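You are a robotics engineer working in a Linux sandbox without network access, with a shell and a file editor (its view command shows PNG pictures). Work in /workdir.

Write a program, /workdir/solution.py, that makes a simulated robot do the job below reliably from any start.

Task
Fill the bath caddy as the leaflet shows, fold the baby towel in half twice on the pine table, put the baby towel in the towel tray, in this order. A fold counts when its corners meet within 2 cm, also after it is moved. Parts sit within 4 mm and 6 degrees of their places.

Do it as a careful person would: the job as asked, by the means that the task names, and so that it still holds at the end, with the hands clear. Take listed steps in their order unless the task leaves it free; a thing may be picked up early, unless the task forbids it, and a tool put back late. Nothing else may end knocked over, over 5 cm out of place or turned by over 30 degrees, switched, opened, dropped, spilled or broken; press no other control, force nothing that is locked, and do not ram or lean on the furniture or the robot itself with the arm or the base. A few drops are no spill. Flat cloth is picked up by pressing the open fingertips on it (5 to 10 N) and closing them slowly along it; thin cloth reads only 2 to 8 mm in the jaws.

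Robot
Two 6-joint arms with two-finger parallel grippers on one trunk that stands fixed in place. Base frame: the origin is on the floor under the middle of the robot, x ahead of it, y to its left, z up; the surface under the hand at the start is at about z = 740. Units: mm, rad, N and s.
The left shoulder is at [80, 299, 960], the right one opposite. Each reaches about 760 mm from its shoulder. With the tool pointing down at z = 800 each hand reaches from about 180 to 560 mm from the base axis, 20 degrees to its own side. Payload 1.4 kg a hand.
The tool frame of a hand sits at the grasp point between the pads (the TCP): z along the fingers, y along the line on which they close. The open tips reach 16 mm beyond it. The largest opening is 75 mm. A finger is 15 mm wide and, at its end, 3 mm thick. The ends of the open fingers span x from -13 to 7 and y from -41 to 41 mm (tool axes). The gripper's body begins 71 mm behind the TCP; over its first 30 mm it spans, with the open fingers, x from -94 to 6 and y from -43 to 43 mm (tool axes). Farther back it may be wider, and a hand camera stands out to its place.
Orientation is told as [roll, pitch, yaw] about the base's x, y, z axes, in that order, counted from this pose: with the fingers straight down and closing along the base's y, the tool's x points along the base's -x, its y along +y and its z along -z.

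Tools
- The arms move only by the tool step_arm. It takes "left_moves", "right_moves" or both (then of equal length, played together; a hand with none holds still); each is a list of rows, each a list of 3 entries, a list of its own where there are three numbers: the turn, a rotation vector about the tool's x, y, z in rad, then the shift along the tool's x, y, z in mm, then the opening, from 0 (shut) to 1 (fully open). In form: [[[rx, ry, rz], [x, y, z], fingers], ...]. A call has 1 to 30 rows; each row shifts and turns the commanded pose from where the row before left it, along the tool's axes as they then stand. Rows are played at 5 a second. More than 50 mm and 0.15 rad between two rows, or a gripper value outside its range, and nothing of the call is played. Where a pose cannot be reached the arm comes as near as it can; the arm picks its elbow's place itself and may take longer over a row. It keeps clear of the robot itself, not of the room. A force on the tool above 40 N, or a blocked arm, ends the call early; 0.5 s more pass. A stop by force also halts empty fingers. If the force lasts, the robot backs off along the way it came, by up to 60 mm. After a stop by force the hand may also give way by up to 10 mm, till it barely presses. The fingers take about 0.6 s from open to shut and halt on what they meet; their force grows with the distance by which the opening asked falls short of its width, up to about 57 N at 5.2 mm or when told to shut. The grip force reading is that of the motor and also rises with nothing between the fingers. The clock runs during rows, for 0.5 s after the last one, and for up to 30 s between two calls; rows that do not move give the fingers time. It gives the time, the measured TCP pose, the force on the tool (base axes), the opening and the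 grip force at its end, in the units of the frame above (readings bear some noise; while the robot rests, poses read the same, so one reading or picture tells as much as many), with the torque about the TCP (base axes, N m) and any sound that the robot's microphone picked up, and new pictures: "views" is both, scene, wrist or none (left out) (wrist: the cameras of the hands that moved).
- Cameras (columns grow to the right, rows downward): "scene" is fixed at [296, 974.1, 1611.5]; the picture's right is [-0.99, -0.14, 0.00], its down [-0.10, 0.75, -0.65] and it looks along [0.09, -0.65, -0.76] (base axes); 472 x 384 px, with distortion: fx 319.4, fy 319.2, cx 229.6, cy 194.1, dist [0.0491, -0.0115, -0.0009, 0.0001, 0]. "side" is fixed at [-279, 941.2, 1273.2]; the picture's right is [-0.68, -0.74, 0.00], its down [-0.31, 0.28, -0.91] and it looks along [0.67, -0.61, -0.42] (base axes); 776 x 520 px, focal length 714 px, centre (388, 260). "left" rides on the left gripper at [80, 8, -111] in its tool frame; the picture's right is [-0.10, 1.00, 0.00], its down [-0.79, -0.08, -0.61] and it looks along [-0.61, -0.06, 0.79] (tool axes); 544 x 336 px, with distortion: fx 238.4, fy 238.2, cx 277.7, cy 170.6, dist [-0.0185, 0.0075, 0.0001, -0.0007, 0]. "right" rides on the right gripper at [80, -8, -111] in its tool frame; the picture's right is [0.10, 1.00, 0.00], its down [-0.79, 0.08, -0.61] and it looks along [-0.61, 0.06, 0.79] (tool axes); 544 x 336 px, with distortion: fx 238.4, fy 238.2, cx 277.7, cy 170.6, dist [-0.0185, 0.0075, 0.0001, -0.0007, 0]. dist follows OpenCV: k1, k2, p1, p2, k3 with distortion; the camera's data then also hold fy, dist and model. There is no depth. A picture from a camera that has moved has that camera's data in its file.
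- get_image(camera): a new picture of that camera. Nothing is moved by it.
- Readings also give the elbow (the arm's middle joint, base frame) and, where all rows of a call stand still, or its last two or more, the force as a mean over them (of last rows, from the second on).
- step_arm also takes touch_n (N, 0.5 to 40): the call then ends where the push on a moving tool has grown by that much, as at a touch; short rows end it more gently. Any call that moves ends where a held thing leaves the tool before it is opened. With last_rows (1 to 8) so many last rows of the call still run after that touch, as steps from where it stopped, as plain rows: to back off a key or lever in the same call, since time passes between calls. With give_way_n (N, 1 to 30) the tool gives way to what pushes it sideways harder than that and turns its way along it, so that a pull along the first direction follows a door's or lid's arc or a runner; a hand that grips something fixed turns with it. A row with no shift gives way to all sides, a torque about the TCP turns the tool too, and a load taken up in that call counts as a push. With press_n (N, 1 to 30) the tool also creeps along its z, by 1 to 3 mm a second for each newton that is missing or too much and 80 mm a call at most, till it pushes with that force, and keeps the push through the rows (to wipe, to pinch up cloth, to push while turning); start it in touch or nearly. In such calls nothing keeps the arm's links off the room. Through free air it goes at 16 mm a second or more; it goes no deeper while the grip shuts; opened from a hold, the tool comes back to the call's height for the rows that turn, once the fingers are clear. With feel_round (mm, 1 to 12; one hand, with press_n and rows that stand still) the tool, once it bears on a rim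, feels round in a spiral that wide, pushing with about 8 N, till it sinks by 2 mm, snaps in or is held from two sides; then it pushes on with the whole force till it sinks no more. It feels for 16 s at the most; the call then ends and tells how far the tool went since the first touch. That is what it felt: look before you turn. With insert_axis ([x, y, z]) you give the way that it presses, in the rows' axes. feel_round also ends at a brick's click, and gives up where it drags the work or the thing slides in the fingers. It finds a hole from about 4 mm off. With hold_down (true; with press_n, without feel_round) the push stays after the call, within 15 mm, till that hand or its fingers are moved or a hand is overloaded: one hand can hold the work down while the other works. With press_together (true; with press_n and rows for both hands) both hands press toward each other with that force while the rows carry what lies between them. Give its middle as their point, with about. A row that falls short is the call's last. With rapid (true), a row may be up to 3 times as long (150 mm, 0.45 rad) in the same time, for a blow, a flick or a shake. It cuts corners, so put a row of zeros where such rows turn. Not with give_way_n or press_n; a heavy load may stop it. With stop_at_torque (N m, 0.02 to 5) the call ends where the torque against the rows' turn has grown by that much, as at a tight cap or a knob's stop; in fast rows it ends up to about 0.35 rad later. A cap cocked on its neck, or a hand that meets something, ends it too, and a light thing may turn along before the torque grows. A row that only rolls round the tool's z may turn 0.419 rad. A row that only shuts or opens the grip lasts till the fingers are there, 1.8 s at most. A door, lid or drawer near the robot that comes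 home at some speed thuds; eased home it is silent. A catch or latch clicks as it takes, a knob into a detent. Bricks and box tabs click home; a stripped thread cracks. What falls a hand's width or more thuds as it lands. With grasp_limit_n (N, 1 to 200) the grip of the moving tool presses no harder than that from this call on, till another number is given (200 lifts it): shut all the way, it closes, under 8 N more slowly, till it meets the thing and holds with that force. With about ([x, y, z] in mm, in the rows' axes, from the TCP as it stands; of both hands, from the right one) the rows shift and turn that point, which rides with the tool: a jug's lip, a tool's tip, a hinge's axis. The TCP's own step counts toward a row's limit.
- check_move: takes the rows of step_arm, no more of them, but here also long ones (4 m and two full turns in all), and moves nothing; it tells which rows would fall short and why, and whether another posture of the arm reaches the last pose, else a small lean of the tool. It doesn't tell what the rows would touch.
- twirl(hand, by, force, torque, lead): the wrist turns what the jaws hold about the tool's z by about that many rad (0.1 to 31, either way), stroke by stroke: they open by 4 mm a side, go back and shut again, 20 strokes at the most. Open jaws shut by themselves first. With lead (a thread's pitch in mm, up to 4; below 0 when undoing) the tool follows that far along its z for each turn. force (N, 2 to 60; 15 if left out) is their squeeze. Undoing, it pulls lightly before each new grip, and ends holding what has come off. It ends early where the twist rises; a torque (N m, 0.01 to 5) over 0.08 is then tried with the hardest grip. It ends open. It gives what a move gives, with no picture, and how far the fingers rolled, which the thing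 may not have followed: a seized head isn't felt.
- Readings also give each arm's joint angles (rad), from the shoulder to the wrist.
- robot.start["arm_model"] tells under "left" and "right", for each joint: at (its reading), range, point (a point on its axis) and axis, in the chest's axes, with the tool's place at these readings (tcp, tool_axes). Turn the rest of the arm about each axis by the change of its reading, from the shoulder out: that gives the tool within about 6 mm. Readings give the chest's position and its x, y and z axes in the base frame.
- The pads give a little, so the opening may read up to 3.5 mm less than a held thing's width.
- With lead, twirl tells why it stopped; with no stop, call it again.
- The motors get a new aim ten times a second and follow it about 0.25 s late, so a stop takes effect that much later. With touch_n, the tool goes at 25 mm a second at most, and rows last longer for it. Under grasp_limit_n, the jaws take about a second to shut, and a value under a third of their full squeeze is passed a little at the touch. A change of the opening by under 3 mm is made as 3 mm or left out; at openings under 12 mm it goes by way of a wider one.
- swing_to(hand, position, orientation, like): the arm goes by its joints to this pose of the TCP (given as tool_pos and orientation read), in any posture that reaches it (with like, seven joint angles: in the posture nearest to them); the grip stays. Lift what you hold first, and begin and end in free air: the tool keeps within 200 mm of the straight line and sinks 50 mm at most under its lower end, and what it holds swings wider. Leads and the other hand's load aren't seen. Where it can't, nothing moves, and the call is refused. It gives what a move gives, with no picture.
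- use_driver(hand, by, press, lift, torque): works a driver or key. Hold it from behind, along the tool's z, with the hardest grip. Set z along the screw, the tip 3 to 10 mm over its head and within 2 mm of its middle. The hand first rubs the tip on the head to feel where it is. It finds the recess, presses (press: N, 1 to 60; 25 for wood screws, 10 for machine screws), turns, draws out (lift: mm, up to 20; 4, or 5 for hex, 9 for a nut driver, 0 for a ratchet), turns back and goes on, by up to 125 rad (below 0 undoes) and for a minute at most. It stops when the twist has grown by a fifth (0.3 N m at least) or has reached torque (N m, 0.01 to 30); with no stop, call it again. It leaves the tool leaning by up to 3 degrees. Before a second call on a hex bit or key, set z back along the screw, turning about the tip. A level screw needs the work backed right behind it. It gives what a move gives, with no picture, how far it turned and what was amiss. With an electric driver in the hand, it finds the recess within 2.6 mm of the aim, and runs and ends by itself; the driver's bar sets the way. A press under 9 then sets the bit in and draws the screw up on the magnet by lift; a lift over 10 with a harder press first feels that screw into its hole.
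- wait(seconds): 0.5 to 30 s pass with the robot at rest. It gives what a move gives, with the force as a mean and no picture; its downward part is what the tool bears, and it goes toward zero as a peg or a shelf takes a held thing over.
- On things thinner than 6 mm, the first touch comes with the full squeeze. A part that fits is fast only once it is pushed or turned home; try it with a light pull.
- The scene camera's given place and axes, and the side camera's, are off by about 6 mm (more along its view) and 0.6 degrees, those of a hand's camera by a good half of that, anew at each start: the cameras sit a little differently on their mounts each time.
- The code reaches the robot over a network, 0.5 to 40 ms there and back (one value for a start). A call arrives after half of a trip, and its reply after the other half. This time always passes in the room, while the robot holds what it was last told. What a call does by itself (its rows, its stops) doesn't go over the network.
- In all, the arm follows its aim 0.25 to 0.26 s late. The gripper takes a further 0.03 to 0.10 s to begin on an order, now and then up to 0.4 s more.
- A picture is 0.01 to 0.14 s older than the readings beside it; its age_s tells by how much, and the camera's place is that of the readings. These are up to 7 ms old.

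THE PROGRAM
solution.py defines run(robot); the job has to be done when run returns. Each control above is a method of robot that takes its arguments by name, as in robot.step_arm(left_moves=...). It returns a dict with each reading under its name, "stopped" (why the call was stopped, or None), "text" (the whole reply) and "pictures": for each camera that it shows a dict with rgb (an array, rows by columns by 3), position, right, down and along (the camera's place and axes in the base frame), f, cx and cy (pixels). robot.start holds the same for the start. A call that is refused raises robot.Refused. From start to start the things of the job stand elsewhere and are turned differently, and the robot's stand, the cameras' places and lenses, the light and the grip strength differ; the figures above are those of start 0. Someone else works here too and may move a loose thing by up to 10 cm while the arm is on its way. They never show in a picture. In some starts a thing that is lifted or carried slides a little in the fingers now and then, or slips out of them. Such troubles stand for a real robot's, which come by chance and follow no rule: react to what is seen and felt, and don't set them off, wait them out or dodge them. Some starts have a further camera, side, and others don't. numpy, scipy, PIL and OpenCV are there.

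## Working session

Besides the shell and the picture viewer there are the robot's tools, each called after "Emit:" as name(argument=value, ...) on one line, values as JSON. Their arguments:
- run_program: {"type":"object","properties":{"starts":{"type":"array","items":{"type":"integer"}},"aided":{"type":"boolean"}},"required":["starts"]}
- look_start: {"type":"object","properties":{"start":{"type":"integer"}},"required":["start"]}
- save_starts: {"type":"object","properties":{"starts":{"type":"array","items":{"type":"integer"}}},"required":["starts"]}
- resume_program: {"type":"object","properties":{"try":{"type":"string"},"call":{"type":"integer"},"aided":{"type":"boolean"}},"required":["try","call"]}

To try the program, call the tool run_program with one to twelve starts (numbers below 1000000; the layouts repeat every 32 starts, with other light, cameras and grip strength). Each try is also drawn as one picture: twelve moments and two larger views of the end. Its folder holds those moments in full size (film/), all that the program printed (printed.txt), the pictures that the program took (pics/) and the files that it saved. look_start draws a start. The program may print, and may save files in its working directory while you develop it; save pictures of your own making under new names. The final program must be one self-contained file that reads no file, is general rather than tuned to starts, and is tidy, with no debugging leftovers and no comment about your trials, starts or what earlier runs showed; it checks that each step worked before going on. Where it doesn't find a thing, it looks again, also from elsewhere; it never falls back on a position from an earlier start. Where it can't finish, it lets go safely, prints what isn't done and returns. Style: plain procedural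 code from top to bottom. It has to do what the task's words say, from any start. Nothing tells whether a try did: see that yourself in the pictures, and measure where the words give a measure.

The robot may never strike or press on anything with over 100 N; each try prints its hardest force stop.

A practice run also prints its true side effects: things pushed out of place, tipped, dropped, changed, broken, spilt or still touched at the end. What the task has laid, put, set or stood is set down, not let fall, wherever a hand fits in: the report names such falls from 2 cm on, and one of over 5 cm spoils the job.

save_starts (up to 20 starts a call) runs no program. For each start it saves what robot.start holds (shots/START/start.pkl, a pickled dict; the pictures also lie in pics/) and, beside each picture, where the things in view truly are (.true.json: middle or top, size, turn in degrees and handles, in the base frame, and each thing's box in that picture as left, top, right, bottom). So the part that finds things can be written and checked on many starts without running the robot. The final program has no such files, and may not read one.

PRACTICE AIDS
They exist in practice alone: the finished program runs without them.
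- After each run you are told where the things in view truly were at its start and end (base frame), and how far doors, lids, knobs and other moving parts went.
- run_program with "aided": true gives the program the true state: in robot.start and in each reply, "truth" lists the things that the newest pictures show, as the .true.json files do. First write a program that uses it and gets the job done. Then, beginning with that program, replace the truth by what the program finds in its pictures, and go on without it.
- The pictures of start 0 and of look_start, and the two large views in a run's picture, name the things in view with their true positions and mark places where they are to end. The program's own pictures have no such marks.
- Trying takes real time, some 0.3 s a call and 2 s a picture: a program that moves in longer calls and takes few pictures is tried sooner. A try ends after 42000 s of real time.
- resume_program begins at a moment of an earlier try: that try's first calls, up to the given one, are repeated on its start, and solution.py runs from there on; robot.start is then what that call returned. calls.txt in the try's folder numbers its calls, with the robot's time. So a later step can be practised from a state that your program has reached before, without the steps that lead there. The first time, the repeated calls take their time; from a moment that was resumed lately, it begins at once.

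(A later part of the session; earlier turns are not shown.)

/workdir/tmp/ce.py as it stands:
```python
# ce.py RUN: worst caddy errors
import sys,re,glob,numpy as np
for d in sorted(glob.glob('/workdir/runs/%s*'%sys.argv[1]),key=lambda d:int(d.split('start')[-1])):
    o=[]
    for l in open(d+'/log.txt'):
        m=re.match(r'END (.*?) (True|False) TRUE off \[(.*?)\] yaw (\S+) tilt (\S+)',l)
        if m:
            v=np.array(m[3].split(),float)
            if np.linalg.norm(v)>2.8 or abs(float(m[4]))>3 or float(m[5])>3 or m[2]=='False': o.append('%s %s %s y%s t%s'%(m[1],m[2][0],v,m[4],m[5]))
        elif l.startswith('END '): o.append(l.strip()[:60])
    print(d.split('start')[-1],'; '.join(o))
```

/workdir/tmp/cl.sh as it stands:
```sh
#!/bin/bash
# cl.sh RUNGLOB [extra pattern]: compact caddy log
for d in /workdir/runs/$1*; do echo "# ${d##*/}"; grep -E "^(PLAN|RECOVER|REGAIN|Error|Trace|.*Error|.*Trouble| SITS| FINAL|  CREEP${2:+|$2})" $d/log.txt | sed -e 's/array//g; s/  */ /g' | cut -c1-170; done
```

View /workdir/tmp/a.png

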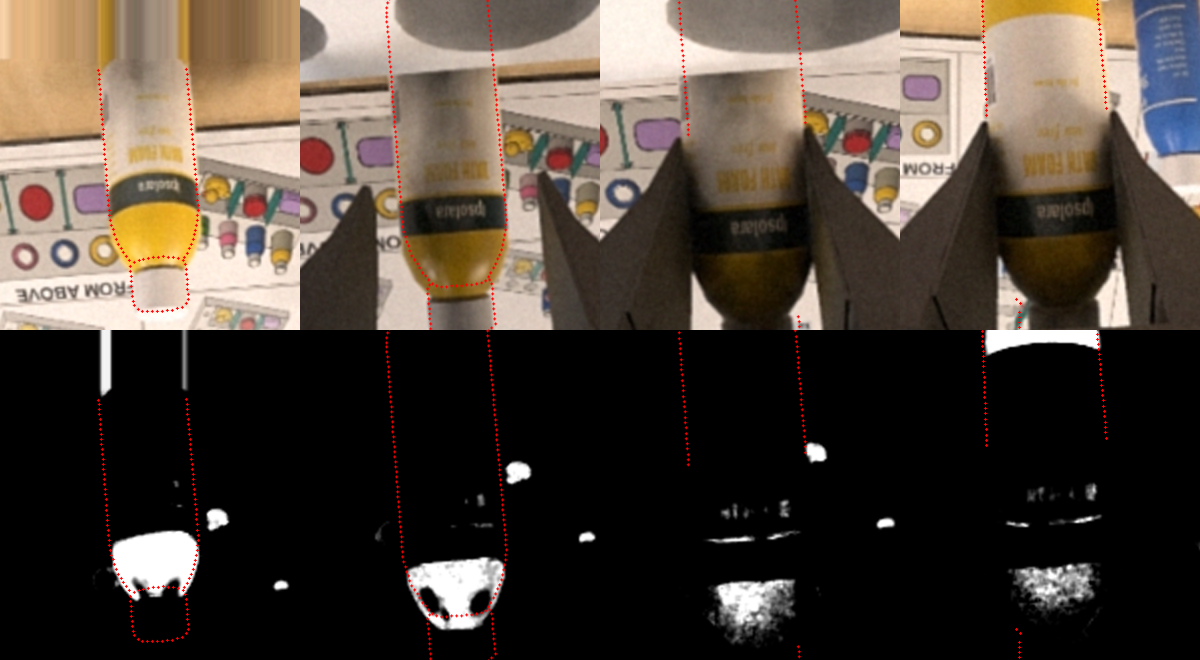

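Emit:
run_program(starts=[352,354,355,358,359,360,361,362,363,367,371,375], aided=true)

```text
start 352: the program ran to its end; ended at 1398 s after 888 calls; force stops 0; side effects: none; picture: runs/137_start352/film.png
truly, at the start (base frame, mm): bath caddy middle [535.0, 350.0, 760.0], turned -96.0 degrees; bath foam bottle middle [329.0, 742.0, 802.0], turned -82.0 degrees; shampoo bottle middle [398.0, 497.0, 799.0], turned 45.0 degrees; body milk bottle middle [586.0, 595.0, 794.0], turned -105.0 degrees; massage oil bottle middle [407.0, 654.0, 789.0], turned -15.0 degrees; caddy divider middle [275.0, 595.0, 769.0], turned -67.0 degrees; caddy divider middle [296.0, 547.0, 769.0], turned -67.0 degrees; baby soap middle [467.0, 604.0, 752.0], turned -3.0 degrees; cream jar middle [325.0, 388.0, 763.0], turned 55.0 degrees; little duck middle [311.0, 294.0, 764.0], turned -144.0 degrees; baby hairbrush middle [286.0, 206.0, 805.0], turned -85.0 degrees; bath thermometer middle [348.0, 215.0, 797.0], turned -85.0 degrees; baby towel middle [433.0, 47.0, 745.0], its own corners [[263.0, 175.0, 743.0], [266.0, -84.0, 743.0], [602.0, -59.0, 743.0], [602.0, 167.0, 743.0]], 95% lying open; pine table top [595.0, 200.0, 740.0], turned -90.0 degrees; towel tray top [487.0, -239.0, 744.0], turned -77.0 degrees; slotted block middle [286.0, 571.0, 750.0], turned -67.0 degrees
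truly, at the end (base frame, mm): bath caddy middle [535.0, 350.0, 760.0], turned -96.0 degrees; bath foam bottle middle [586.0, 446.0, 808.0], turned -112.0 degrees; shampoo bottle middle [581.0, 392.0, 805.0], turned 64.0 degrees; body milk bottle middle [575.0, 336.0, 800.0], turned -99.0 degrees; massage oil bottle middle [569.0, 280.0, 795.0], turned -2.0 degrees; caddy divider middle [511.0, 408.0, 769.0], turned -96.0 degrees; caddy divider middle [505.0, 332.0, 769.0], turned -95.0 degrees; baby soap middle [515.0, 446.0, 758.0], turned 84.0 degrees; cream jar middle [509.0, 368.0, 769.0], turned 123.0 degrees; little duck middle [500.0, 295.0, 770.0], turned -96.0 degrees; baby hairbrush middle [488.0, 236.0, 806.0], turned -97.0 degrees; bath thermometer middle [558.0, 230.0, 798.0], turned -77.0 degrees; baby towel middle [482.0, -226.0, 756.0], its own corners [[525.0, -141.0, 756.0], [529.0, -138.0, 765.0], [541.0, -149.0, 765.0], [525.0, -142.0, 747.0]], 28% lying open; pine table top [595.0, 200.0, 740.0], turned -90.0 degrees; towel tray top [487.0, -239.0, 744.0], turned -77.0 degrees; brush block middle [319.0, 211.0, 756.0], turned -84.0 degrees
The caddy is filled, and the towel lies folded in the tray. Not done: nothing.

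start 354: the program ran to its end; ended at 1306 s after 847 calls; force stops 0; side effects: none; picture: runs/137_start354/film.png
truly, at the start (base frame, mm): bath caddy middle [464.0, 318.0, 760.0], turned -92.0 degrees; bath foam bottle middle [516.0, 555.0, 802.0], turned -66.0 degrees; shampoo bottle middle [469.0, 700.0, 799.0], turned 146.0 degrees; body milk bottle middle [608.0, 455.0, 794.0], turned -162.0 degrees; massage oil bottle middle [320.0, 694.0, 789.0], turned 178.0 degrees; caddy divider middle [361.0, 597.0, 769.0], turned -87.0 degrees; caddy divider middle [364.0, 545.0, 769.0], turned -87.0 degrees; baby soap middle [285.0, 625.0, 752.0], turned -90.0 degrees; cream jar middle [309.0, 470.0, 763.0], turned -91.0 degrees; little duck middle [300.0, 370.0, 764.0], turned 152.0 degrees; baby hairbrush middle [275.0, 222.0, 805.0], turned -104.0 degrees; bath thermometer middle [336.0, 210.0, 797.0], turned -104.0 degrees; baby towel middle [433.0, 31.0, 745.0], its own corners [[263.0, 159.0, 743.0], [266.0, -101.0, 743.0], [602.0, -75.0, 743.0], [602.0, 152.0, 743.0]], 94% lying open; pine table top [595.0, 200.0, 740.0], turned -90.0 degrees; towel tray top [483.0, -239.0, 744.0], turned -100.0 degrees; brush block middle [306.0, 217.0, 756.0], turned -104.0 degrees
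truly, at the end (base frame, mm): bath caddy middle [464.0, 318.0, 760.0], turned -92.0 degrees; bath foam bottle middle [507.0, 417.0, 808.0], turned -79.0 degrees; shampoo bottle middle [505.0, 361.0, 805.0], turned 158.0 degrees; body milk bottle middle [502.0, 306.0, 800.0], turned -112.0 degrees; massage oil bottle middle [502.0, 248.0, 795.0], turned 80.0 degrees; caddy divider middle [436.0, 374.0, 769.0], turned -92.0 degrees; caddy divider middle [433.0, 298.0, 769.0], turned -92.0 degrees; baby soap middle [438.0, 410.0, 758.0], turned -91.0 degrees; cream jar middle [435.0, 336.0, 769.0], turned -41.0 degrees; little duck middle [433.0, 262.0, 770.0], turned -93.0 degrees; baby hairbrush middle [425.0, 200.0, 806.0], turned -92.0 degrees; bath thermometer middle [497.0, 200.0, 798.0], turned -76.0 degrees; baby towel middle [481.0, -247.0, 756.0], its own corners [[549.0, -184.0, 753.0], [551.0, -183.0, 767.0], [558.0, -189.0, 765.0], [555.0, -186.0, 747.0]], 27% lying open; pine table top [595.0, 200.0, 740.0], turned -90.0 degrees; towel tray top [479.0, -260.0, 744.0], turned -100.0 degrees; brush block middle [311.0, 216.0, 756.0], turned -104.0 degrees
The caddy is filled, and the towel lies folded in the tray. Not done: nothing.

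start 355: the program ran to its end; ended at 1196 s after 799 calls; force stops 0; side effects: none; picture: runs/137_start355/film.png
truly, at the start (base frame, mm): bath caddy middle [525.0, 221.0, 760.0], turned -88.0 degrees; bath foam bottle middle [228.0, 512.0, 802.0], turned 176.0 degrees; shampoo bottle middle [561.0, 429.0, 799.0], turned -72.0 degrees; body milk bottle middle [395.0, 593.0, 794.0], turned 116.0 degrees; massage oil bottle middle [314.0, 379.0, 789.0], turned 35.0 degrees; caddy divider middle [341.0, 504.0, 769.0], turned -97.0 degrees; caddy divider middle [335.0, 453.0, 769.0], turned -97.0 degrees; baby soap middle [361.0, 318.0, 752.0], turned -180.0 degrees; cream jar middle [604.0, 506.0, 763.0], turned 50.0 degrees; little duck middle [446.0, 480.0, 764.0], turned 122.0 degrees; baby hairbrush middle [338.0, 252.0, 805.0], turned -92.0 degrees; bath thermometer middle [400.0, 252.0, 797.0], turned -92.0 degrees; baby towel middle [435.0, -43.0, 745.0], its own corners [[257.0, 74.0, 743.0], [277.0, -184.0, 743.0], [610.0, -137.0, 743.0], [596.0, 87.0, 746.0]], 96% lying open; pine table top [595.0, 100.0, 740.0], turned -90.0 degrees; towel tray top [447.0, -371.0, 744.0], turned -53.0 degrees; slotted block middle [338.0, 479.0, 750.0], turned -97.0 degrees
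truly, at the end (base frame, mm): bath caddy middle [525.0, 221.0, 760.0], turned -88.0 degrees; bath foam bottle middle [563.0, 323.0, 808.0], turned 85.0 degrees; shampoo bottle middle [564.0, 268.0, 805.0], turned -23.0 degrees; body milk bottle middle [566.0, 211.0, 800.0], turned 119.0 degrees; massage oil bottle middle [568.0, 156.0, 795.0], turned -20.0 degrees; caddy divider middle [495.0, 199.0, 769.0], turned -88.0 degrees; caddy divider middle [493.0, 274.0, 769.0], turned -88.0 degrees; baby soap middle [493.0, 314.0, 758.0], turned -88.0 degrees; cream jar middle [495.0, 236.0, 769.0], turned -26.0 degrees; little duck middle [498.0, 160.0, 770.0], turned -89.0 degrees; baby hairbrush middle [494.0, 100.0, 806.0], turned -88.0 degrees; bath thermometer middle [565.0, 105.0, 798.0], turned -87.0 degrees; baby towel middle [436.0, -359.0, 756.0], its own corners [[449.0, -267.0, 752.0], [455.0, -255.0, 759.0], [465.0, -261.0, 761.0], [446.0, -269.0, 747.0]], 28% lying open; pine table top [595.0, 100.0, 740.0], turned -90.0 degrees; towel tray top [447.0, -371.0, 744.0], turned -53.0 degrees; slotted block middle [338.0, 478.0, 750.0], turned -97.0 degrees
The caddy is filled, and the towel lies folded in the tray. Not done: nothing.

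start 358: the program ran to its end; ended at 1303 s after 834 calls; force stops 0; side effects: none; picture: runs/137_start358/film.png
truly, at the start (base frame, mm): bath caddy middle [474.0, 358.0, 760.0], turned 83.0 degrees; bath foam bottle middle [594.0, 589.0, 802.0], turned 166.0 degrees; shampoo bottle middle [546.0, 655.0, 799.0], turned 29.0 degrees; body milk bottle middle [494.0, 732.0, 794.0], turned -86.0 degrees; massage oil bottle middle [499.0, 593.0, 789.0], turned 119.0 degrees; caddy divider middle [320.0, 660.0, 769.0], turned -79.0 degrees; caddy divider middle [329.0, 609.0, 769.0], turned -79.0 degrees; baby soap middle [233.0, 658.0, 752.0], turned -117.0 degrees; cream jar middle [298.0, 346.0, 763.0], turned 42.0 degrees; little duck middle [308.0, 445.0, 764.0], turned -141.0 degrees; baby hairbrush middle [270.0, 245.0, 805.0], turned -118.0 degrees; bath thermometer middle [326.0, 218.0, 797.0], turned -118.0 degrees; baby towel middle [410.0, 50.0, 745.0], its own corners [[241.0, 178.0, 743.0], [243.0, -81.0, 743.0], [579.0, -56.0, 743.0], [579.0, 169.0, 743.0]], 97% lying open; pine table top [595.0, 200.0, 740.0], turned -90.0 degrees; towel tray top [469.0, -255.0, 744.0], turned -92.0 degrees; slotted block middle [325.0, 635.0, 750.0], turned -79.0 degrees
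truly, at the end (base frame, mm): bath caddy middle [474.0, 358.0, 760.0], turned 83.0 degrees; bath foam bottle middle [422.0, 261.0, 808.0], turned 120.0 degrees; shampoo bottle middle [429.0, 318.0, 805.0], turned -55.0 degrees; body milk bottle middle [436.0, 373.0, 800.0], turned 174.0 degrees; massage oil bottle middle [442.0, 430.0, 795.0], turned 153.0 degrees; caddy divider middle [505.0, 376.0, 769.0], turned -96.0 degrees; caddy divider middle [497.0, 300.0, 769.0], turned -97.0 degrees; baby soap middle [492.0, 263.0, 758.0], turned 83.0 degrees; cream jar middle [500.0, 336.0, 769.0], turned 104.0 degrees; little duck middle [511.0, 413.0, 770.0], turned 84.0 degrees; baby hairbrush middle [521.0, 471.0, 806.0], turned 83.0 degrees; bath thermometer middle [452.0, 478.0, 798.0], turned -51.0 degrees; baby towel middle [467.0, -239.0, 756.0], its own corners [[533.0, -176.0, 752.0], [544.0, -169.0, 760.0], [548.0, -179.0, 762.0], [534.0, -178.0, 747.0]], 28% lying open; pine table top [595.0, 200.0, 740.0], turned -90.0 degrees; towel tray top [469.0, -255.0, 744.0], turned -92.0 degrees; brush block middle [303.0, 230.0, 756.0], turned -118.0 degrees
The caddy is filled, and the towel lies folded in the tray. Not done: nothing.

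start 359: the program ran to its end; ended at 1330 s after 850 calls; force stops 0; side effects: none; picture: runs/137_start359/film.png
truly, at the start (base frame, mm): bath caddy middle [459.0, 408.0, 760.0], turned -90.0 degrees; bath foam bottle middle [514.0, 700.0, 802.0], turned -79.0 degrees; shampoo bottle middle [585.0, 541.0, 799.0], turned -164.0 degrees; body milk bottle middle [582.0, 612.0, 794.0], turned 33.0 degrees; massage oil bottle middle [290.0, 719.0, 789.0], turned -95.0 degrees; caddy divider middle [387.0, 637.0, 769.0], turned -109.0 degrees; caddy divider middle [370.0, 588.0, 769.0], turned -109.0 degrees; baby soap middle [393.0, 764.0, 752.0], turned -64.0 degrees; cream jar middle [303.0, 440.0, 763.0], turned 54.0 degrees; little duck middle [489.0, 610.0, 764.0], turned -173.0 degrees; baby hairbrush middle [277.0, 333.0, 805.0], turned -70.0 degrees; bath thermometer middle [334.0, 358.0, 797.0], turned -70.0 degrees; baby towel middle [455.0, 97.0, 745.0], its own corners [[292.0, 234.0, 743.0], [281.0, -25.0, 743.0], [618.0, -18.0, 743.0], [630.0, 208.0, 743.0]], 95% lying open; pine table top [595.0, 250.0, 740.0], turned -90.0 degrees; towel tray top [418.0, -204.0, 744.0], turned -110.0 degrees; towel tray middle [418.0, -204.0, 754.0], turned -110.0 degrees
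truly, at the end (base frame, mm): bath caddy middle [459.0, 408.0, 760.0], turned -90.0 degrees; bath foam bottle middle [499.0, 508.0, 808.0], turned -91.0 degrees; shampoo bottle middle [498.0, 452.0, 805.0], turned -115.0 degrees; body milk bottle middle [498.0, 396.0, 800.0], turned 31.0 degrees; massage oil bottle middle [500.0, 340.0, 795.0], turned 164.0 degrees; caddy divider middle [429.0, 387.0, 769.0], turned -90.0 degrees; caddy divider middle [429.0, 463.0, 769.0], turned -90.0 degrees; baby soap middle [429.0, 498.0, 758.0], turned -91.0 degrees; cream jar middle [430.0, 424.0, 769.0], turned 120.0 degrees; little duck middle [430.0, 348.0, 770.0], turned -86.0 degrees; baby hairbrush middle [424.0, 289.0, 806.0], turned -91.0 degrees; bath thermometer middle [497.0, 291.0, 798.0], turned -113.0 degrees; baby towel middle [408.0, -194.0, 756.0], its own corners [[483.0, -135.0, 753.0], [490.0, -136.0, 759.0], [499.0, -153.0, 763.0], [486.0, -137.0, 747.0]], 27% lying open; pine table top [595.0, 250.0, 740.0], turned -90.0 degrees; towel tray top [418.0, -204.0, 744.0], turned -110.0 degrees; brush block middle [315.0, 348.0, 756.0], turned -67.0 degrees
The caddy is filled, and the towel lies folded in the tray. Not done: nothing.

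start 360: the program ran to its end; ended at 1775 s after 1102 calls; force stops 0; side effects: none; picture: runs/137_start360/film.png
truly, at the start (base frame, mm): bath caddy middle [609.0, 425.0, 760.0], turned -110.0 degrees; bath foam bottle middle [429.0, 813.0, 802.0], turned -140.0 degrees; shampoo bottle middle [636.0, 680.0, 799.0], turned -35.0 degrees; body milk bottle middle [454.0, 548.0, 794.0], turned 171.0 degrees; massage oil bottle middle [529.0, 692.0, 789.0], turned -123.0 degrees; caddy divider middle [377.0, 646.0, 769.0], turned -93.0 degrees; caddy divider middle [374.0, 594.0, 769.0], turned -93.0 degrees; baby soap middle [436.0, 396.0, 752.0], turned -131.0 degrees; cream jar middle [512.0, 810.0, 763.0], turned 98.0 degrees; little duck middle [370.0, 494.0, 764.0], turned 167.0 degrees; baby hairbrush middle [387.0, 281.0, 805.0], turned -73.0 degrees; bath thermometer middle [446.0, 302.0, 797.0], turned -73.0 degrees; baby towel middle [490.0, 90.0, 745.0], its own corners [[313.0, 207.0, 743.0], [332.0, -51.0, 743.0], [665.0, -5.0, 743.0], [651.0, 220.0, 743.0]], 96% lying open; pine table top [695.0, 250.0, 740.0], turned -90.0 degrees; towel tray top [477.0, -176.0, 744.0], turned -101.0 degrees; slotted block middle [376.0, 620.0, 750.0], turned -93.0 degrees
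truly, at the end (base frame, mm): bath caddy middle [608.0, 425.0, 760.0], turned -110.0 degrees; bath foam bottle middle [681.0, 506.0, 808.0], turned 167.0 degrees; shampoo bottle middle [660.0, 454.0, 805.0], turned -77.0 degrees; body milk bottle middle [644.0, 401.0, 800.0], turned -132.0 degrees; massage oil bottle middle [625.0, 348.0, 795.0], turned -163.0 degrees; caddy divider middle [575.0, 414.0, 769.0], turned -110.0 degrees; caddy divider middle [599.0, 487.0, 769.0], turned -110.0 degrees; baby soap middle [610.0, 520.0, 758.0], turned -112.0 degrees; cream jar middle [589.0, 450.0, 769.0], turned 63.0 degrees; little duck middle [561.0, 380.0, 770.0], turned -107.0 degrees; baby hairbrush middle [535.0, 324.0, 806.0], turned -110.0 degrees; bath thermometer middle [603.0, 302.0, 798.0], turned -75.0 degrees; baby towel middle [470.0, -179.0, 756.0], its own corners [[544.0, -118.0, 753.0], [545.0, -117.0, 764.0], [546.0, -123.0, 768.0], [550.0, -124.0, 747.0]], 27% lying open; pine table top [695.0, 250.0, 740.0], turned -90.0 degrees; towel tray top [474.0, -194.0, 744.0], turned -100.0 degrees; brush block middle [420.0, 292.0, 756.0], turned -71.0 degrees
While moving the body milk bottle: stopped in row 5 (left hand): the held thing left the tool; the commanded pose is now the measured one
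The caddy is filled, and the towel lies folded in the tray. Not done: nothing.

start 361: the program ran to its end; ended at 1526 s after 958 calls; force stops 0; side effects: none; picture: runs/137_start361/film.png
truly, at the start (base frame, mm): bath caddy middle [472.0, 343.0, 760.0], turned 91.0 degrees; bath foam bottle middle [541.0, 531.0, 802.0], turned 93.0 degrees; shampoo bottle middle [327.0, 718.0, 799.0], turned 21.0 degrees; body milk bottle middle [541.0, 587.0, 794.0], turned -12.0 degrees; massage oil bottle middle [227.0, 472.0, 789.0], turned -21.0 degrees; caddy divider middle [291.0, 609.0, 769.0], turned -74.0 degrees; caddy divider middle [305.0, 559.0, 769.0], turned -74.0 degrees; baby soap middle [277.0, 318.0, 752.0], turned 53.0 degrees; cream jar middle [317.0, 424.0, 763.0], turned 111.0 degrees; little duck middle [402.0, 662.0, 764.0], turned -44.0 degrees; baby hairbrush middle [291.0, 219.0, 805.0], turned -95.0 degrees; bath thermometer middle [353.0, 217.0, 797.0], turned -95.0 degrees; baby towel middle [441.0, 36.0, 745.0], its own corners [[271.0, 164.0, 743.0], [274.0, -95.0, 743.0], [610.0, -70.0, 743.0], [610.0, 156.0, 743.0]], 95% lying open; pine table top [595.0, 200.0, 740.0], turned -90.0 degrees; towel tray top [494.0, -277.0, 744.0], turned -69.0 degrees; slotted block middle [298.0, 584.0, 750.0], turned -74.0 degrees
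truly, at the end (base frame, mm): bath caddy middle [472.0, 343.0, 760.0], turned 91.0 degrees; bath foam bottle middle [436.0, 241.0, 808.0], turned 50.0 degrees; shampoo bottle middle [433.0, 298.0, 805.0], turned 18.0 degrees; body milk bottle middle [432.0, 353.0, 800.0], turned -95.0 degrees; massage oil bottle middle [431.0, 410.0, 795.0], turned -31.0 degrees; caddy divider middle [502.0, 289.0, 769.0], turned -88.0 degrees; caddy divider middle [501.0, 365.0, 769.0], turned -89.0 degrees; baby soap middle [504.0, 252.0, 758.0], turned -88.0 degrees; cream jar middle [503.0, 327.0, 769.0], turned 142.0 degrees; little duck middle [501.0, 403.0, 770.0], turned 91.0 degrees; baby hairbrush middle [505.0, 463.0, 806.0], turned 91.0 degrees; bath thermometer middle [434.0, 459.0, 798.0], turned 16.0 degrees; baby towel middle [488.0, -265.0, 755.0], its own corners [[523.0, -173.0, 755.0], [524.0, -171.0, 761.0], [540.0, -185.0, 764.0], [527.0, -173.0, 747.0]], 27% lying open; pine table top [595.0, 200.0, 740.0], turned -90.0 degrees; towel tray top [494.0, -277.0, 744.0], turned -69.0 degrees; brush block middle [329.0, 218.0, 756.0], turned -94.0 degrees
The caddy is filled, and the towel lies folded in the tray. Not done: nothing.

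start 362: the program ran to its end; ended at 1415 s after 906 calls; force stops 0; side effects: none; picture: runs/137_start362/film.png
truly, at the start (base frame, mm): bath caddy middle [509.0, 408.0, 760.0], turned -90.0 degrees; bath foam bottle middle [640.0, 632.0, 802.0], turned 59.0 degrees; shampoo bottle middle [447.0, 669.0, 799.0], turned 23.0 degrees; body milk bottle middle [631.0, 406.0, 794.0], turned -1.0 degrees; massage oil bottle middle [287.0, 553.0, 789.0], turned -96.0 degrees; caddy divider middle [318.0, 673.0, 769.0], turned -83.0 degrees; caddy divider middle [325.0, 622.0, 769.0], turned -83.0 degrees; baby soap middle [361.0, 499.0, 752.0], turned -90.0 degrees; cream jar middle [613.0, 723.0, 763.0], turned -1.0 degrees; little duck middle [292.0, 465.0, 764.0], turned 53.0 degrees; baby hairbrush middle [305.0, 357.0, 805.0], turned -74.0 degrees; bath thermometer middle [363.0, 377.0, 797.0], turned -74.0 degrees; baby towel middle [440.0, 95.0, 745.0], its own corners [[278.0, 233.0, 743.0], [266.0, -26.0, 743.0], [602.0, -21.0, 743.0], [616.0, 205.0, 743.0]], 96% lying open; pine table top [645.0, 250.0, 740.0], turned -90.0 degrees; towel tray top [416.0, -143.0, 744.0], turned -85.0 degrees; slotted block middle [322.0, 648.0, 750.0], turned -83.0 degrees
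truly, at the end (base frame, mm): bath caddy middle [509.0, 408.0, 760.0], turned -90.0 degrees; bath foam bottle middle [549.0, 508.0, 808.0], turned 50.0 degrees; shampoo bottle middle [549.0, 454.0, 805.0], turned 29.0 degrees; body milk bottle middle [549.0, 398.0, 800.0], turned 36.0 degrees; massage oil bottle middle [549.0, 340.0, 795.0], turned 115.0 degrees; caddy divider middle [479.0, 387.0, 769.0], turned -90.0 degrees; caddy divider middle [479.0, 463.0, 769.0], turned -90.0 degrees; baby soap middle [479.0, 501.0, 758.0], turned -91.0 degrees; cream jar middle [480.0, 425.0, 769.0], turned 57.0 degrees; little duck middle [480.0, 348.0, 770.0], turned -88.0 degrees; baby hairbrush middle [474.0, 289.0, 806.0], turned -91.0 degrees; bath thermometer middle [545.0, 293.0, 798.0], turned -76.0 degrees; baby towel middle [407.0, -129.0, 756.0], its own corners [[462.0, -51.0, 754.0], [471.0, -49.0, 760.0], [475.0, -59.0, 764.0], [464.0, -53.0, 747.0]], 27% lying open; pine table top [645.0, 250.0, 740.0], turned -90.0 degrees; towel tray top [416.0, -143.0, 744.0], turned -85.0 degrees; brush block middle [337.0, 368.0, 756.0], turned -73.0 degrees
The caddy is filled, and the towel lies folded in the tray. Not done: nothing.

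start 363: the program ran to its end; ended at 1120 s after 675 calls; force stops 0; side effects: none; picture: runs/137_start363/film.png
truly, at the start (base frame, mm): bath caddy middle [606.0, 350.0, 760.0], turned -90.0 degrees; bath foam bottle middle [449.0, 554.0, 802.0], turned 113.0 degrees; shampoo bottle middle [614.0, 670.0, 799.0], turned -124.0 degrees; body milk bottle middle [303.0, 633.0, 794.0], turned 131.0 degrees; massage oil bottle middle [478.0, 221.0, 789.0], turned -81.0 degrees; caddy divider middle [321.0, 496.0, 769.0], turned -61.0 degrees; caddy divider middle [346.0, 451.0, 769.0], turned -61.0 degrees; baby soap middle [550.0, 559.0, 752.0], turned 12.0 degrees; cream jar middle [345.0, 342.0, 763.0], turned -174.0 degrees; little duck middle [487.0, 451.0, 764.0], turned 87.0 degrees; baby hairbrush middle [330.0, 195.0, 805.0], turned -91.0 degrees; bath thermometer middle [392.0, 197.0, 797.0], turned -91.0 degrees; baby towel middle [428.0, 9.0, 745.0], its own corners [[259.0, 138.0, 743.0], [260.0, -122.0, 743.0], [596.0, -98.0, 743.0], [597.0, 128.0, 743.0]], 94% lying open; pine table top [645.0, 150.0, 740.0], turned -90.0 degrees; towel tray top [526.0, -322.0, 744.0], turned -116.0 degrees; slotted block middle [333.0, 474.0, 750.0], turned -61.0 degrees
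truly, at the end (base frame, mm): bath caddy middle [606.0, 350.0, 760.0], turned -90.0 degrees; bath foam bottle middle [644.0, 450.0, 808.0], turned 91.0 degrees; shampoo bottle middle [644.0, 395.0, 805.0], turned -137.0 degrees; body milk bottle middle [647.0, 340.0, 800.0], turned 93.0 degrees; massage oil bottle middle [533.0, 157.0, 756.0], turned -138.0 degrees; caddy divider middle [576.0, 328.0, 769.0], turned -90.0 degrees; caddy divider middle [575.0, 404.0, 769.0], turned -90.0 degrees; baby soap middle [576.0, 443.0, 758.0], turned 91.0 degrees; cream jar middle [577.0, 367.0, 769.0], turned -153.0 degrees; little duck middle [577.0, 291.0, 770.0], turned -91.0 degrees; baby hairbrush middle [330.0, 195.0, 805.0], turned -91.0 degrees; bath thermometer middle [392.0, 197.0, 797.0], turned -91.0 degrees; baby towel middle [428.0, 9.0, 745.0], its own corners [[259.0, 138.0, 743.0], [260.0, -122.0, 743.0], [596.0, -98.0, 743.0], [597.0, 128.0, 743.0]], 94% lying open; pine table top [645.0, 150.0, 740.0], turned -90.0 degrees; towel tray top [526.0, -322.0, 744.0], turned -116.0 degrees; slotted block middle [334.0, 472.0, 750.0], turned -60.0 degrees
While moving the massage oil bottle: stopped in row 7 (left hand): the held thing left the tool; the commanded pose is now the measured one
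Stopped, because the massage oil bottle could not be brought to its place. Not done: the massage oil bottle is not in its place in the caddy; the hairbrush is not in its place in the caddy; the thermometer is not in its place in the caddy; the towel is not folded twice; the towel is not in the tray.

start 367: the program ran to its end; ended at 1668 s after 1016 calls; force stops 0; side effects: none; picture: runs/137_start367/film.png
truly, at the start (base frame, mm): bath caddy middle [432.0, 366.0, 760.0], turned 100.0 degrees; bath foam bottle middle [578.0, 606.0, 802.0], turned 145.0 degrees; shampoo bottle middle [360.0, 625.0, 799.0], turned 96.0 degrees; body milk bottle middle [386.0, 683.0, 794.0], turned -97.0 degrees; massage oil bottle middle [491.0, 627.0, 789.0], turned 46.0 degrees; caddy divider middle [278.0, 672.0, 769.0], turned -91.0 degrees; caddy divider middle [278.0, 620.0, 769.0], turned -91.0 degrees; baby soap middle [467.0, 737.0, 752.0], turned 118.0 degrees; cream jar middle [238.0, 376.0, 763.0], turned -82.0 degrees; little duck middle [207.0, 449.0, 764.0], turned -124.0 degrees; baby hairbrush middle [233.0, 216.0, 805.0], turned -66.0 degrees; bath thermometer middle [289.0, 243.0, 797.0], turned -66.0 degrees; baby towel middle [360.0, 50.0, 745.0], its own corners [[191.0, 178.0, 743.0], [193.0, -81.0, 743.0], [529.0, -56.0, 743.0], [529.0, 169.0, 743.0]], 97% lying open; pine table top [545.0, 200.0, 740.0], turned -90.0 degrees; towel tray top [398.0, -196.0, 744.0], turned -84.0 degrees; slotted block middle [278.0, 646.0, 750.0], turned -91.0 degrees
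truly, at the end (base frame, mm): bath caddy middle [432.0, 366.0, 760.0], turned 100.0 degrees; bath foam bottle middle [410.0, 259.0, 808.0], turned 71.0 degrees; shampoo bottle middle [401.0, 315.0, 805.0], turned 91.0 degrees; body milk bottle middle [390.0, 371.0, 800.0], turned -69.0 degrees; massage oil bottle middle [381.0, 424.0, 795.0], turned 12.0 degrees; caddy divider middle [458.0, 392.0, 769.0], turned -79.0 degrees; caddy divider middle [471.0, 317.0, 769.0], turned -79.0 degrees; baby soap middle [477.0, 278.0, 758.0], turned -80.0 degrees; cream jar middle [465.0, 354.0, 769.0], turned 122.0 degrees; little duck middle [450.0, 430.0, 770.0], turned 103.0 degrees; baby hairbrush middle [444.0, 488.0, 806.0], turned 100.0 degrees; bath thermometer middle [375.0, 475.0, 798.0], turned 25.0 degrees; baby towel middle [389.0, -207.0, 756.0], its own corners [[443.0, -129.0, 753.0], [448.0, -128.0, 759.0], [455.0, -137.0, 774.0], [446.0, -130.0, 747.0]], 27% lying open; pine table top [545.0, 200.0, 740.0], turned -90.0 degrees; towel tray top [401.0, -221.0, 744.0], turned -85.0 degrees; brush block middle [268.0, 230.0, 756.0], turned -64.0 degrees
The caddy is filled, and the towel lies folded in the tray. Not done: nothing.

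start 371: the program ran to its end; ended at 1427 s after 889 calls; force stops 0; side effects: none; picture: runs/137_start371/film.png
truly, at the start (base frame, mm): bath caddy middle [559.0, 358.0, 760.0], turned -90.0 degrees; bath foam bottle middle [680.0, 443.0, 802.0], turned -100.0 degrees; shampoo bottle middle [680.0, 542.0, 799.0], turned 16.0 degrees; body milk bottle middle [313.0, 601.0, 794.0], turned -131.0 degrees; massage oil bottle middle [398.0, 331.0, 789.0], turned -97.0 degrees; caddy divider middle [434.0, 567.0, 769.0], turned -96.0 degrees; caddy divider middle [429.0, 516.0, 769.0], turned -96.0 degrees; baby soap middle [534.0, 633.0, 752.0], turned 151.0 degrees; cream jar middle [347.0, 451.0, 763.0], turned -85.0 degrees; little duck middle [551.0, 539.0, 764.0], turned 176.0 degrees; baby hairbrush middle [345.0, 252.0, 805.0], turned -110.0 degrees; bath thermometer middle [405.0, 233.0, 797.0], turned -110.0 degrees; baby towel middle [575.0, 58.0, 745.0], its own corners [[410.0, 192.0, 743.0], [403.0, -67.0, 743.0], [740.0, -54.0, 743.0], [748.0, 172.0, 743.0]], 95% lying open; pine table top [695.0, 200.0, 740.0], turned -90.0 degrees; towel tray top [543.0, -216.0, 744.0], turned -103.0 degrees; brush block middle [376.0, 244.0, 756.0], turned -110.0 degrees
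truly, at the end (base frame, mm): bath caddy middle [559.0, 358.0, 760.0], turned -90.0 degrees; bath foam bottle middle [600.0, 458.0, 808.0], turned -88.0 degrees; shampoo bottle middle [598.0, 402.0, 805.0], turned 55.0 degrees; body milk bottle middle [600.0, 347.0, 800.0], turned -154.0 degrees; massage oil bottle middle [600.0, 291.0, 795.0], turned -98.0 degrees; caddy divider middle [530.0, 413.0, 769.0], turned -89.0 degrees; caddy divider middle [529.0, 337.0, 769.0], turned -90.0 degrees; baby soap middle [529.0, 450.0, 758.0], turned -90.0 degrees; cream jar middle [531.0, 375.0, 769.0], turned -63.0 degrees; little duck middle [530.0, 299.0, 770.0], turned -88.0 degrees; baby hairbrush middle [523.0, 239.0, 806.0], turned -89.0 degrees; bath thermometer middle [596.0, 242.0, 798.0], turned -100.0 degrees; baby towel middle [547.0, -208.0, 755.0], its own corners [[621.0, -149.0, 754.0], [621.0, -148.0, 765.0], [628.0, -159.0, 765.0], [624.0, -151.0, 747.0]], 26% lying open; pine table top [695.0, 200.0, 740.0], turned -90.0 degrees; towel tray top [551.0, -221.0, 744.0], turned -106.0 degrees; brush block middle [379.0, 243.0, 756.0], turned -110.0 degrees
The caddy is filled, and the towel lies folded in the tray. Not done: nothing.

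start 375: the program ran to its end; ended at 1371 s after 888 calls; force stops 0; side effects: none; picture: runs/137_start375/film.png
truly, at the start (base frame, mm): bath caddy middle [455.0, 316.0, 760.0], turned -90.0 degrees; bath foam bottle middle [570.0, 516.0, 802.0], turned -163.0 degrees; shampoo bottle middle [450.0, 691.0, 799.0], turned 79.0 degrees; body milk bottle middle [580.0, 331.0, 794.0], turned -60.0 degrees; massage oil bottle middle [331.0, 490.0, 789.0], turned 166.0 degrees; caddy divider middle [337.0, 619.0, 769.0], turned -100.0 degrees; caddy divider middle [328.0, 567.0, 769.0], turned -100.0 degrees; baby soap middle [528.0, 684.0, 752.0], turned 104.0 degrees; cream jar middle [269.0, 473.0, 763.0], turned 78.0 degrees; little duck middle [331.0, 347.0, 764.0], turned 6.0 degrees; baby hairbrush middle [253.0, 220.0, 805.0], turned -89.0 degrees; bath thermometer middle [315.0, 224.0, 797.0], turned -89.0 degrees; baby towel middle [449.0, 55.0, 745.0], its own corners [[274.0, 176.0, 743.0], [288.0, -83.0, 743.0], [622.0, -42.0, 743.0], [612.0, 183.0, 743.0]], 96% lying open; pine table top [595.0, 200.0, 740.0], turned -90.0 degrees; towel tray top [462.0, -248.0, 744.0], turned -109.0 degrees; slotted block middle [333.0, 593.0, 750.0], turned -100.0 degrees
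truly, at the end (base frame, mm): bath caddy middle [455.0, 316.0, 760.0], turned -90.0 degrees; bath foam bottle middle [495.0, 416.0, 808.0], turned -174.0 degrees; shampoo bottle middle [496.0, 360.0, 805.0], turned -34.0 degrees; body milk bottle middle [496.0, 306.0, 800.0], turned 10.0 degrees; massage oil bottle middle [496.0, 249.0, 795.0], turned 104.0 degrees; caddy divider middle [425.0, 295.0, 769.0], turned -90.0 degrees; caddy divider middle [427.0, 371.0, 769.0], turned -90.0 degrees; baby soap middle [426.0, 411.0, 758.0], turned 89.0 degrees; cream jar middle [424.0, 334.0, 769.0], turned 148.0 degrees; little duck middle [426.0, 257.0, 770.0], turned -90.0 degrees; baby hairbrush middle [420.0, 197.0, 806.0], turned -91.0 degrees; bath thermometer middle [493.0, 200.0, 798.0], turned -71.0 degrees; baby towel middle [450.0, -256.0, 756.0], its own corners [[533.0, -205.0, 753.0], [528.0, -203.0, 758.0], [528.0, -210.0, 777.0], [537.0, -208.0, 747.0]], 27% lying open; pine table top [595.0, 200.0, 740.0], turned -90.0 degrees; towel tray top [455.0, -271.0, 744.0], turned -109.0 degrees; brush block middle [293.0, 223.0, 756.0], turned -88.0 degrees
The caddy is filled, and the towel lies folded in the tray. Not done: nothing.
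```

```bash
cd /workdir/tmp; python ts.py 137; python ce.py 137; ./cl.sh 137_start363 | tail -9
```

```text
352 L(3 3)R(6 10) | r4.8 (2 3)(9 5)(5 -10) =16 | r8.4 (0 0)(7 5)(13 -17) =22 | j (0 1)(5 3)(14 -10) =18
354 L(-5 11)R(10 20) | r3.9 (-4 9)(2 16)(-4 8) =16 | r8.7 (-6 3)(-1 10)(0 -6) =16 | j (-6 1)(-3 9)(2 -7) =16 | j (-6 1)(-5 2)(4 -2) =10
355 L(4 2)R(5 7) | r4.4 (4 2)(15 10)(11 -3) =18 | r10.1 (3 -1)(16 9)(18 -9) =20 | j (4 0)(16 6)(20 -5) =21
358 L(-1 2)R(5 6) | r4.3 (-1 2)(10 13)(4 2) =16 | r10.6 (-1 2)(10 17)(13 0) =19 | j (-1 2)(10 9)(14 0) =15
359 L(0 3)R(2 8) | r5.1 (-1 4)(5 7)(3 -6) =13 | r8.7 (-2 -2)(3 2)(16 -20) =25 | j (-4 1)(3 2)(18 -11) =24
360 L(-5 12)R(9 17) | r4.8 (-5 11)(-3 12)(-16 9) =18 | r4.8 (-8 9)(-6 10)(-17 4) =17 | r8.5 (-6 10)(-4 15)(-6 -2) =17 | j (-8 8)(-5 9)(-5 -1) =11 | j (-7 5)(-6 6)(-4 0) =9
361 L(-2 4)R(3 9) | r6.3 (-2 4)(0 6)(-3 -8) =14 | r8.2 (-3 0)(-2 3)(5 -18) =22 | j (-4 1)(-2 3)(8 -16) =21
362 L(0 8)R(4 14) | l3.8 (1 8)(9 2)(3 -5) =13 | r8.2 (-1 7)(9 5)(8 -11) =20 | j (-2 2)(7 3)(10 -7) =15
363 
367 L(-1 3)R(4 9) | r4.7 (-1 4)(4 10)(1 -2) =13 | r8.8 (-2 -2)(2 6)(7 -13) =19 | j (-3 1)(2 2)(8 -8)z27 =14
371 L(1 7)R(8 13) | r5.3 (0 7)(3 11)(-5 -1) =14 | r8.5 (-3 3)(-1 10)(2 -10) =20 | j (-4 2)(-4 9)(5 -10) =21 | j (-3 1)(-4 2)(6 -7) =13
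375 L(-5 9)R(14 17) | r4.9 (-6 9)(-6 17)(-21 9) =22 | r7.4 (-6 4)(-9 17)(-8 -1) =19 | j (-5 2)(-10 2)(-8 -5)z30 =10
352 
354 
355 
358 
359 soap T [ 3.  -1.   0.5] y-1 t0; duck T [ 1.  -0.  -0.5] y4 t0
360 soap T [ 3.  -1.6  0.5] y-2 t0
361 
362 
363 
367 
371 
375 
PLAN 538 body milk bottle final c2 (0, 4) l0.8 [301.7 633.5 741.2]
 SITS 597 body milk bottle True s0.72 n100 (([ 0.1, -0.1, 0.9]), 60, 't0') TRUE off [-1. 1. 0.] yaw 0 tilt 0
PLAN 597 massage oil bottle final c2 (0, 23) l0.7 [475.3 222.1 739.5]
REGAIN 615 left stopped in row 7 (left hand): the held thing left the tool; the commanded pose is now the measured one [ 69.1 504.5 -732. 277.9 -298.9 -337.3]
REGAIN 616 right stopped in row 7 (left hand): the held thing left the tool; the commanded pose is now the measured one [ -6. -20.3 19.8 -19.7 -14.2 -10.3]
RECOVER 617 massage oil bottle stopped in row 7 (left hand): the held thing left the tool; the commanded pose is now the [522.2 227.8 885.7] [([533.0, 157.0, 756.0], 89, 
PLAN 637 massage oil bottle final cinf (0, 0) l-1.3 [511.3 198.6 753.9]
PLAN 654 massage oil bottle final cinf (0, 0) l-1.3 [510.8 199.6 753.9]
PLAN 671 massage oil bottle final cinf (0, 0) l-1.3 [510.4 199. 753.8]
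```

```bash
cd /workdir/tmp && cat u1.py; cat ../dev/spyt.py; sed -n '/^def take_edge/,/^def carry/p' ../src/p7_towel.py
```

```text
# u1.py RUNS: fold-1 covariates
import sys,re,glob,numpy as np
def f(v): return '('+' '.join('%d'%x for x in np.round(v))+')'
def nums(s): return np.array(re.findall(r'-?\d+\.?\d*',s),float)
C=lambda l:nums(l[l.index('[')+1:l.index(']')]).reshape(4,3)
for run in sys.argv[1:]:
  for d in sorted(glob.glob('/workdir/runs/%s*'%run),key=lambda d:int(d.split('start')[-1])):
    L=open(d+'/log.txt').read().split('\n')
    ks=[i for i,l in enumerate(L) if l.startswith('SNAP fold1')]
    if not ks: continue
    i=ks[-1];c1=C(L[i]);e=c1[3]-c1[2];a=np.arctan2(e[1],e[0])-np.pi/2;R=np.array([[np.cos(a),-np.sin(a),0],[np.sin(a),np.cos(a),0],[0,0,1]])
    if abs((c1[0]-c1[3])[0])>100: continue
    j=max(k for k in range(i) if L[k].startswith('STAGE'));B=L[j:i]
    g=next(l for l in B if l.startswith(' GRIP'));n=nums(g);sn=[C(l) for l in B if l.startswith('SNAP')]
    tr=sum(l.startswith('TROUBLE') and 'caught' in l for l in L[:i]);lev=sum(l.startswith('LEVER') for l in L[:i])
    ed=[l for l in B if l.startswith(' EDGE')];mv=nums(ed[-1][ed[-1].index('moved'):])[:2] if 'moved' in ed[-1] else [99,99]
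    yw=[float(re.search(r'yaw (\S+)',l)[1]) if 'yaw' in l else 0 for l in ed]
    k=sn[-1]
    print(d.split('/')[-1].replace('_start',' '),'T%dL%dS%d'%(tr,lev,len(ks)-1),'w',n[1],n[2],'p',f(n[7:9]),f(n[12:14]),'far',f(mv),'%.1f'%(yw[-1]-yw[0]),'k',f((k[0]-k[3])@R),f((k[1]-k[2])@R),'e',f(((c1[0]-c1[3])@R)[:2]),f(((c1[1]-c1[2])@R)[:2]))

# ---- dev logging for the towel
import functools,traceback
G.last=None;G.keep=True
def tw(T): return next((t for t in T if t['name']=='baby towel'),None)
def snap(tag,cam=None):
    T=G.robot.get_image(camera=cam or ('side' if 'side' in G.robot.start['pictures'] or G.side else 'scene'))['truth'];t=tw(T) or tw(G.robot.get_image(camera='scene')['truth'])
    G.T={x['name']:x for x in T}
    if t is None: P('SNAP',tag,'unseen');return
    c=np.array(t['own_corners'],float);G.c=c;G.t=t
    P('SNAP',tag,mark(G.robot),c.ravel().astype(int),t['top_z'],t.get('lies_open'));return c
G.side=False
def _edge(r,views,edge,half,*a):
    t=tw(G.truth)
    if r is None or t is None: P(' EDGE',G.robot.n,None if r is None else (r[0][0],r[1]));return
    (p,R),h=r;c=placed(np.array(t['own_corners'],float),invert((p,R)))
    P(' EDGE',G.robot.n,p[:2],'yaw %.1f half %.1f'%(np.degrees(wrap(yaw_of(R),np.pi/2)),h),'moved',placed(p,invert(edge))[:2],'true',[(k,int(round(x[0])),int(round(x[1]))) for k,x in enumerate(c) if abs(x[0])<50])
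spy('see_edge',_edge)
spy('see_towel',lambda r,*a:P(' BOX',G.robot.n,r.frame[0][:2],'%.1f'%np.degrees(yaw_of(r.frame[1])),r.size,r.folds))
def _tray(r,*a):
    t=next((t for t in G.truth if t['name']=='towel tray'),None)
    if t and 'top' not in t: P(t);t['top']=t['centre']
    if t and not hasattr(G,'tray0'): G.tray0=np.array(t['top'],float)
    P('TRAY',G.robot.n,r[0][:2],'yaw %.1f'%np.degrees(yaw_of(r[1])),t and (r[0][:2]-t['top'][:2],round(np.degrees(wrap(yaw_of(r[1])-np.radians(t['yaw']+90),np.pi)),1)))
spy('tray_in',lambda r,*a:_tray(r) if r else P('TRAY none',G.robot.n))
def _press(r,arms,poses,d): G.press=[(a.hand[0],-miss(a,*p,PINCH),p[1][:2,2]*100) for a,p in zip(arms,poses)]
spy('press_on',lambda r,arms,poses,d,inside=0:(_press(r,arms,poses,d),np.any(inside) and P('TUCK',np.linalg.norm(inside))))
def _take(r,world,hold,*a): P(' GRIP',G.robot.n,[a.width for a in hold.arms],np.round(hold.asides,2).tolist(),hold.arms[0].hand[0],'s%.2f'%hold.start[3],'d%s'%sys._getframe(2).f_locals.get('draw','') if len(hold.arms)==1 else '','c%.1f'%hold.cost,G.press);snap('grip')
spy('take_edge',_take)
spy('release',None,lambda arms,o:P(' pre',mark(G.robot)))
def _glide(r,arms,paths,**k): G.last=[(a.hand[0],a.width,-miss(a,*path[-1],PINCH),path[-1][1][:2,2]*100) for a,path in zip(arms,paths)]
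spy('glide',_glide)
def _carry(r,*a,**k): P(' CARRY',G.robot.n,G.last);snap('carry')
G.quiet=False
spy('carry',lambda r,*a,**k:None if G.quiet else _carry(r))
spy('free_place',lambda r,w,n:P(' lane',r[0][:2],placed(r[0],invert(n))[:2]))
def rel(tag):
    c=snap(tag);e=c[0]-c[3] if tag=='flat' else None
    P('REL',tag,((c[:3]-c[3])[:,:2]).ravel().astype(int) if tag!='fold1' else np.r_[(c[0]-c[3])[:2],(c[1]-c[2])[:2]].astype(int),'z',(c[:,2]-740).astype(int),'max %.0f'%(max(np.linalg.norm((a-b)[:2]) for a in c for b in c) if tag!='fold1' else max(np.linalg.norm((c[0]-c[3])[:2]),np.linalg.norm((c[1]-c[2])[:2]))))
def true_world(robot,cad):
    T=robot.get_image(camera='scene')['truth'];things=leaflet_parts();N={'soap':'baby soap','duck':'little duck','thermometer':'bath thermometer','hairbrush':'baby hairbrush'}
    divs=[t for t in T if t['name']=='caddy divider'];D={t['name']:t for t in T}
    for th in things:
        t=(divs.pop() if divs else None) if 'divider' in th.name else D.get(N.get(th.name,th.name))
        if t:
            R=rot_z(np.radians(t['yaw']));th.pose=(np.array([*t['centre'][:2],t['foot_top_z'][0]],float)-(R[:,0]*3 if 'brush' in th.name else 0),R)
    return Record(caddy=cad,things=things,leaflet=None,stands={t.name:(t.pose,[t.stand]) for t in things if t.stand and t.pose},doubted=False,tray=None,stood=[])
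def auto(robot,table):
    p=np.r_[robot.start['left_tool_pos'],robot.start['right_tool_pos']];best=None
    for run,n in table:
        r,L,Rt=resume(robot,run,n);d=np.linalg.norm(np.r_[forward(as_drawn(L),L.q)[0],forward(as_drawn(Rt),Rt.q)[0]]-p)
        if best is None or d<best[0]: best=(d,r,L,Rt,run,n)
    P('resumed',round(best[0],1),best[4:]);G.robot=best[1];G.side=True
    try: G.robot.get_image(camera='side')
    except Exception: G.side=False
    G.robot.extra.arms=list(best[2:4]);G.keep=True
    return best[1:4]
def in_tray(tag):
    T=G.robot.get_image(camera='scene')['truth'];trs=[x for x in T if x['name']=='towel tray'] or [G.T.get('towel tray')];tr=trs[0];t=G.t
    if tr is None: return P('notray')
    at=np.array(tr.get('top') or tr['centre'],float);yaw=tr['yaw']+90
    F=(at,rot_z(wrap(np.radians(yaw),np.pi)));b=placed(np.array(t['corners'],float),invert(F));c=placed(G.c,invert(F))
    P('TRAYFIT',tag,'box',b[:,:2].min(0).astype(int),b[:,:2].max(0).astype(int),'centre',placed(np.array(t['centre']),invert(F)).astype(int),'rel',(c[:3]-c[3])[:,:2].astype(int).ravel(),'tray moved',(at-G.tray0)[:2],'' if 'top' in tr else trs)
def _stage(k):
    def before(world,towel): P('STAGE',k,mark(G.robot));G.n0=G.robot.n
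    def after(r,world,towel):
        rel(['fold1','fold2','tray'][k])
        if k==2 and G.t: in_tray('end');P('INTRAY',mark(G.robot))
    spy(['fold_away','fold_aside','put_in_tray'][k],after,before)
for k in range(3): _stage(k)
spy('see_in_tray',lambda r,*a:P('ENDS',G.robot.n,np.round([r or 0],1)))
spy('stroke_top',lambda r,*a:(P(' stroke',G.stroke),rel('jog'),in_tray('jog')))
spy('let_towel_go',lambda r,w:snap('after'),lambda w:(P('TROUBLE',G.robot.n,sys.exc_info()[1]),snap('trouble')))
spy('fold_and_put_away',None,lambda w:(setattr(G,'thing',None),snap('flat')))
spy('release',None,lambda *a:setattr(G,'stroke',G.last))
spy('corner_offset',lambda r,view,edge,side,s:tw(G.truth) and P(' CORNER',G.robot.n,r[:2],min((((np.array(c)-placed(np.array([0,side*130,0]),edge)-r)[:2]) for c in tw(G.truth)['own_corners']),key=np.linalg.norm)))
def variant(table):
    f='/workdir/tmp/variant.txt';k=int(open(f).read());open(f,'w').write(str(k+1));P('VARIANT',table[k%len(table)]);return table[k%len(table)]

def _bodies(tag):
    snap(tag);T={x['name']:x for x in G.robot.get_image(camera='scene')['truth']}
    P(' BODIES',[(k,np.round(v.get('centre') or v.get('top'),0)[:2].tolist(),v.get('yaw')) for k,v in T.items() if k=='bath caddy' or 'block' in k or 'brush' in k])
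spy('caught_at',lambda r,*a:P('CAUGHT',G.robot.n,r and r[0][:2]))
def _lev(r,arm,*a): _bodies('levered');P(' LEVER',G.lev)
spy('lever_out',_lev,lambda *a:(setattr(G,'lev',[]),P('LEVER',mark(G.robot))))
_f2=follow
def follow(*t,**k):
    r=_f2(*t,**k)
    if sys._getframe(1).f_code.co_name=='lever_out':
        l=sys._getframe(1).f_locals;G.lev.append((t[0][0].width,placed(PINCH,tool_pose(t[0][0]))-l['pinch'],r['left_force'][2],r['left_ft_torque'][0]))
    return r
spy('slide',lambda r,*a:_bodies('slid'))
def take_edge(world, hold, found):
    """Look at an edge of the towel from close by and grip it. Gives its frame."""
    stand_back(world, hold.arms)
    hover_over(hold.arms, world, reachable_poses(world, hold, found[0], hold.start), hold.opening)
    views = [look(arm) for arm in hold.arms]
    close = see_edge(views, *found, with_tray(world), 20)
    if close is None or np.linalg.norm(close[0][0] - found[0][0]) > 15:
        raise Trouble("the towel is not where it was")
    if hold.apart:
        hold.offsets = [corner_offset(view, close[0], arm.side, with_tray(world)) for arm, view in zip(hold.arms, views)]
    else:
        tray_in(views[0], world)
    poses, inward = reachable_poses(world, hold, close[0], hold.start), close[0][1][:, 0]
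    fingers = finger_spheres(hold.opening)
    gap = clearance(np.c_[placed(fingers[:, :3], poses[-1]), fingers[:, 3]], gather([(world.tray, [TRAY_SOLID])]))
    pressed = press_on(hold.arms, poses, hold.depth, np.clip(8 - gap, 0, 24) * inward)
    if hold.advance:
        shut_from_outside(hold.arms[0], pressed[0], hold.advance * (inward - 0.2 * UP), hold.opening)
    else:
        set_jaws(hold.arms, 0)
    if any(not hold.least < arm.width < hold.least + 9 for arm in hold.arms):
        raise Trouble("the towel's edge was not caught")
    return close[0]


def carry(world, hold, frame, knots):
```

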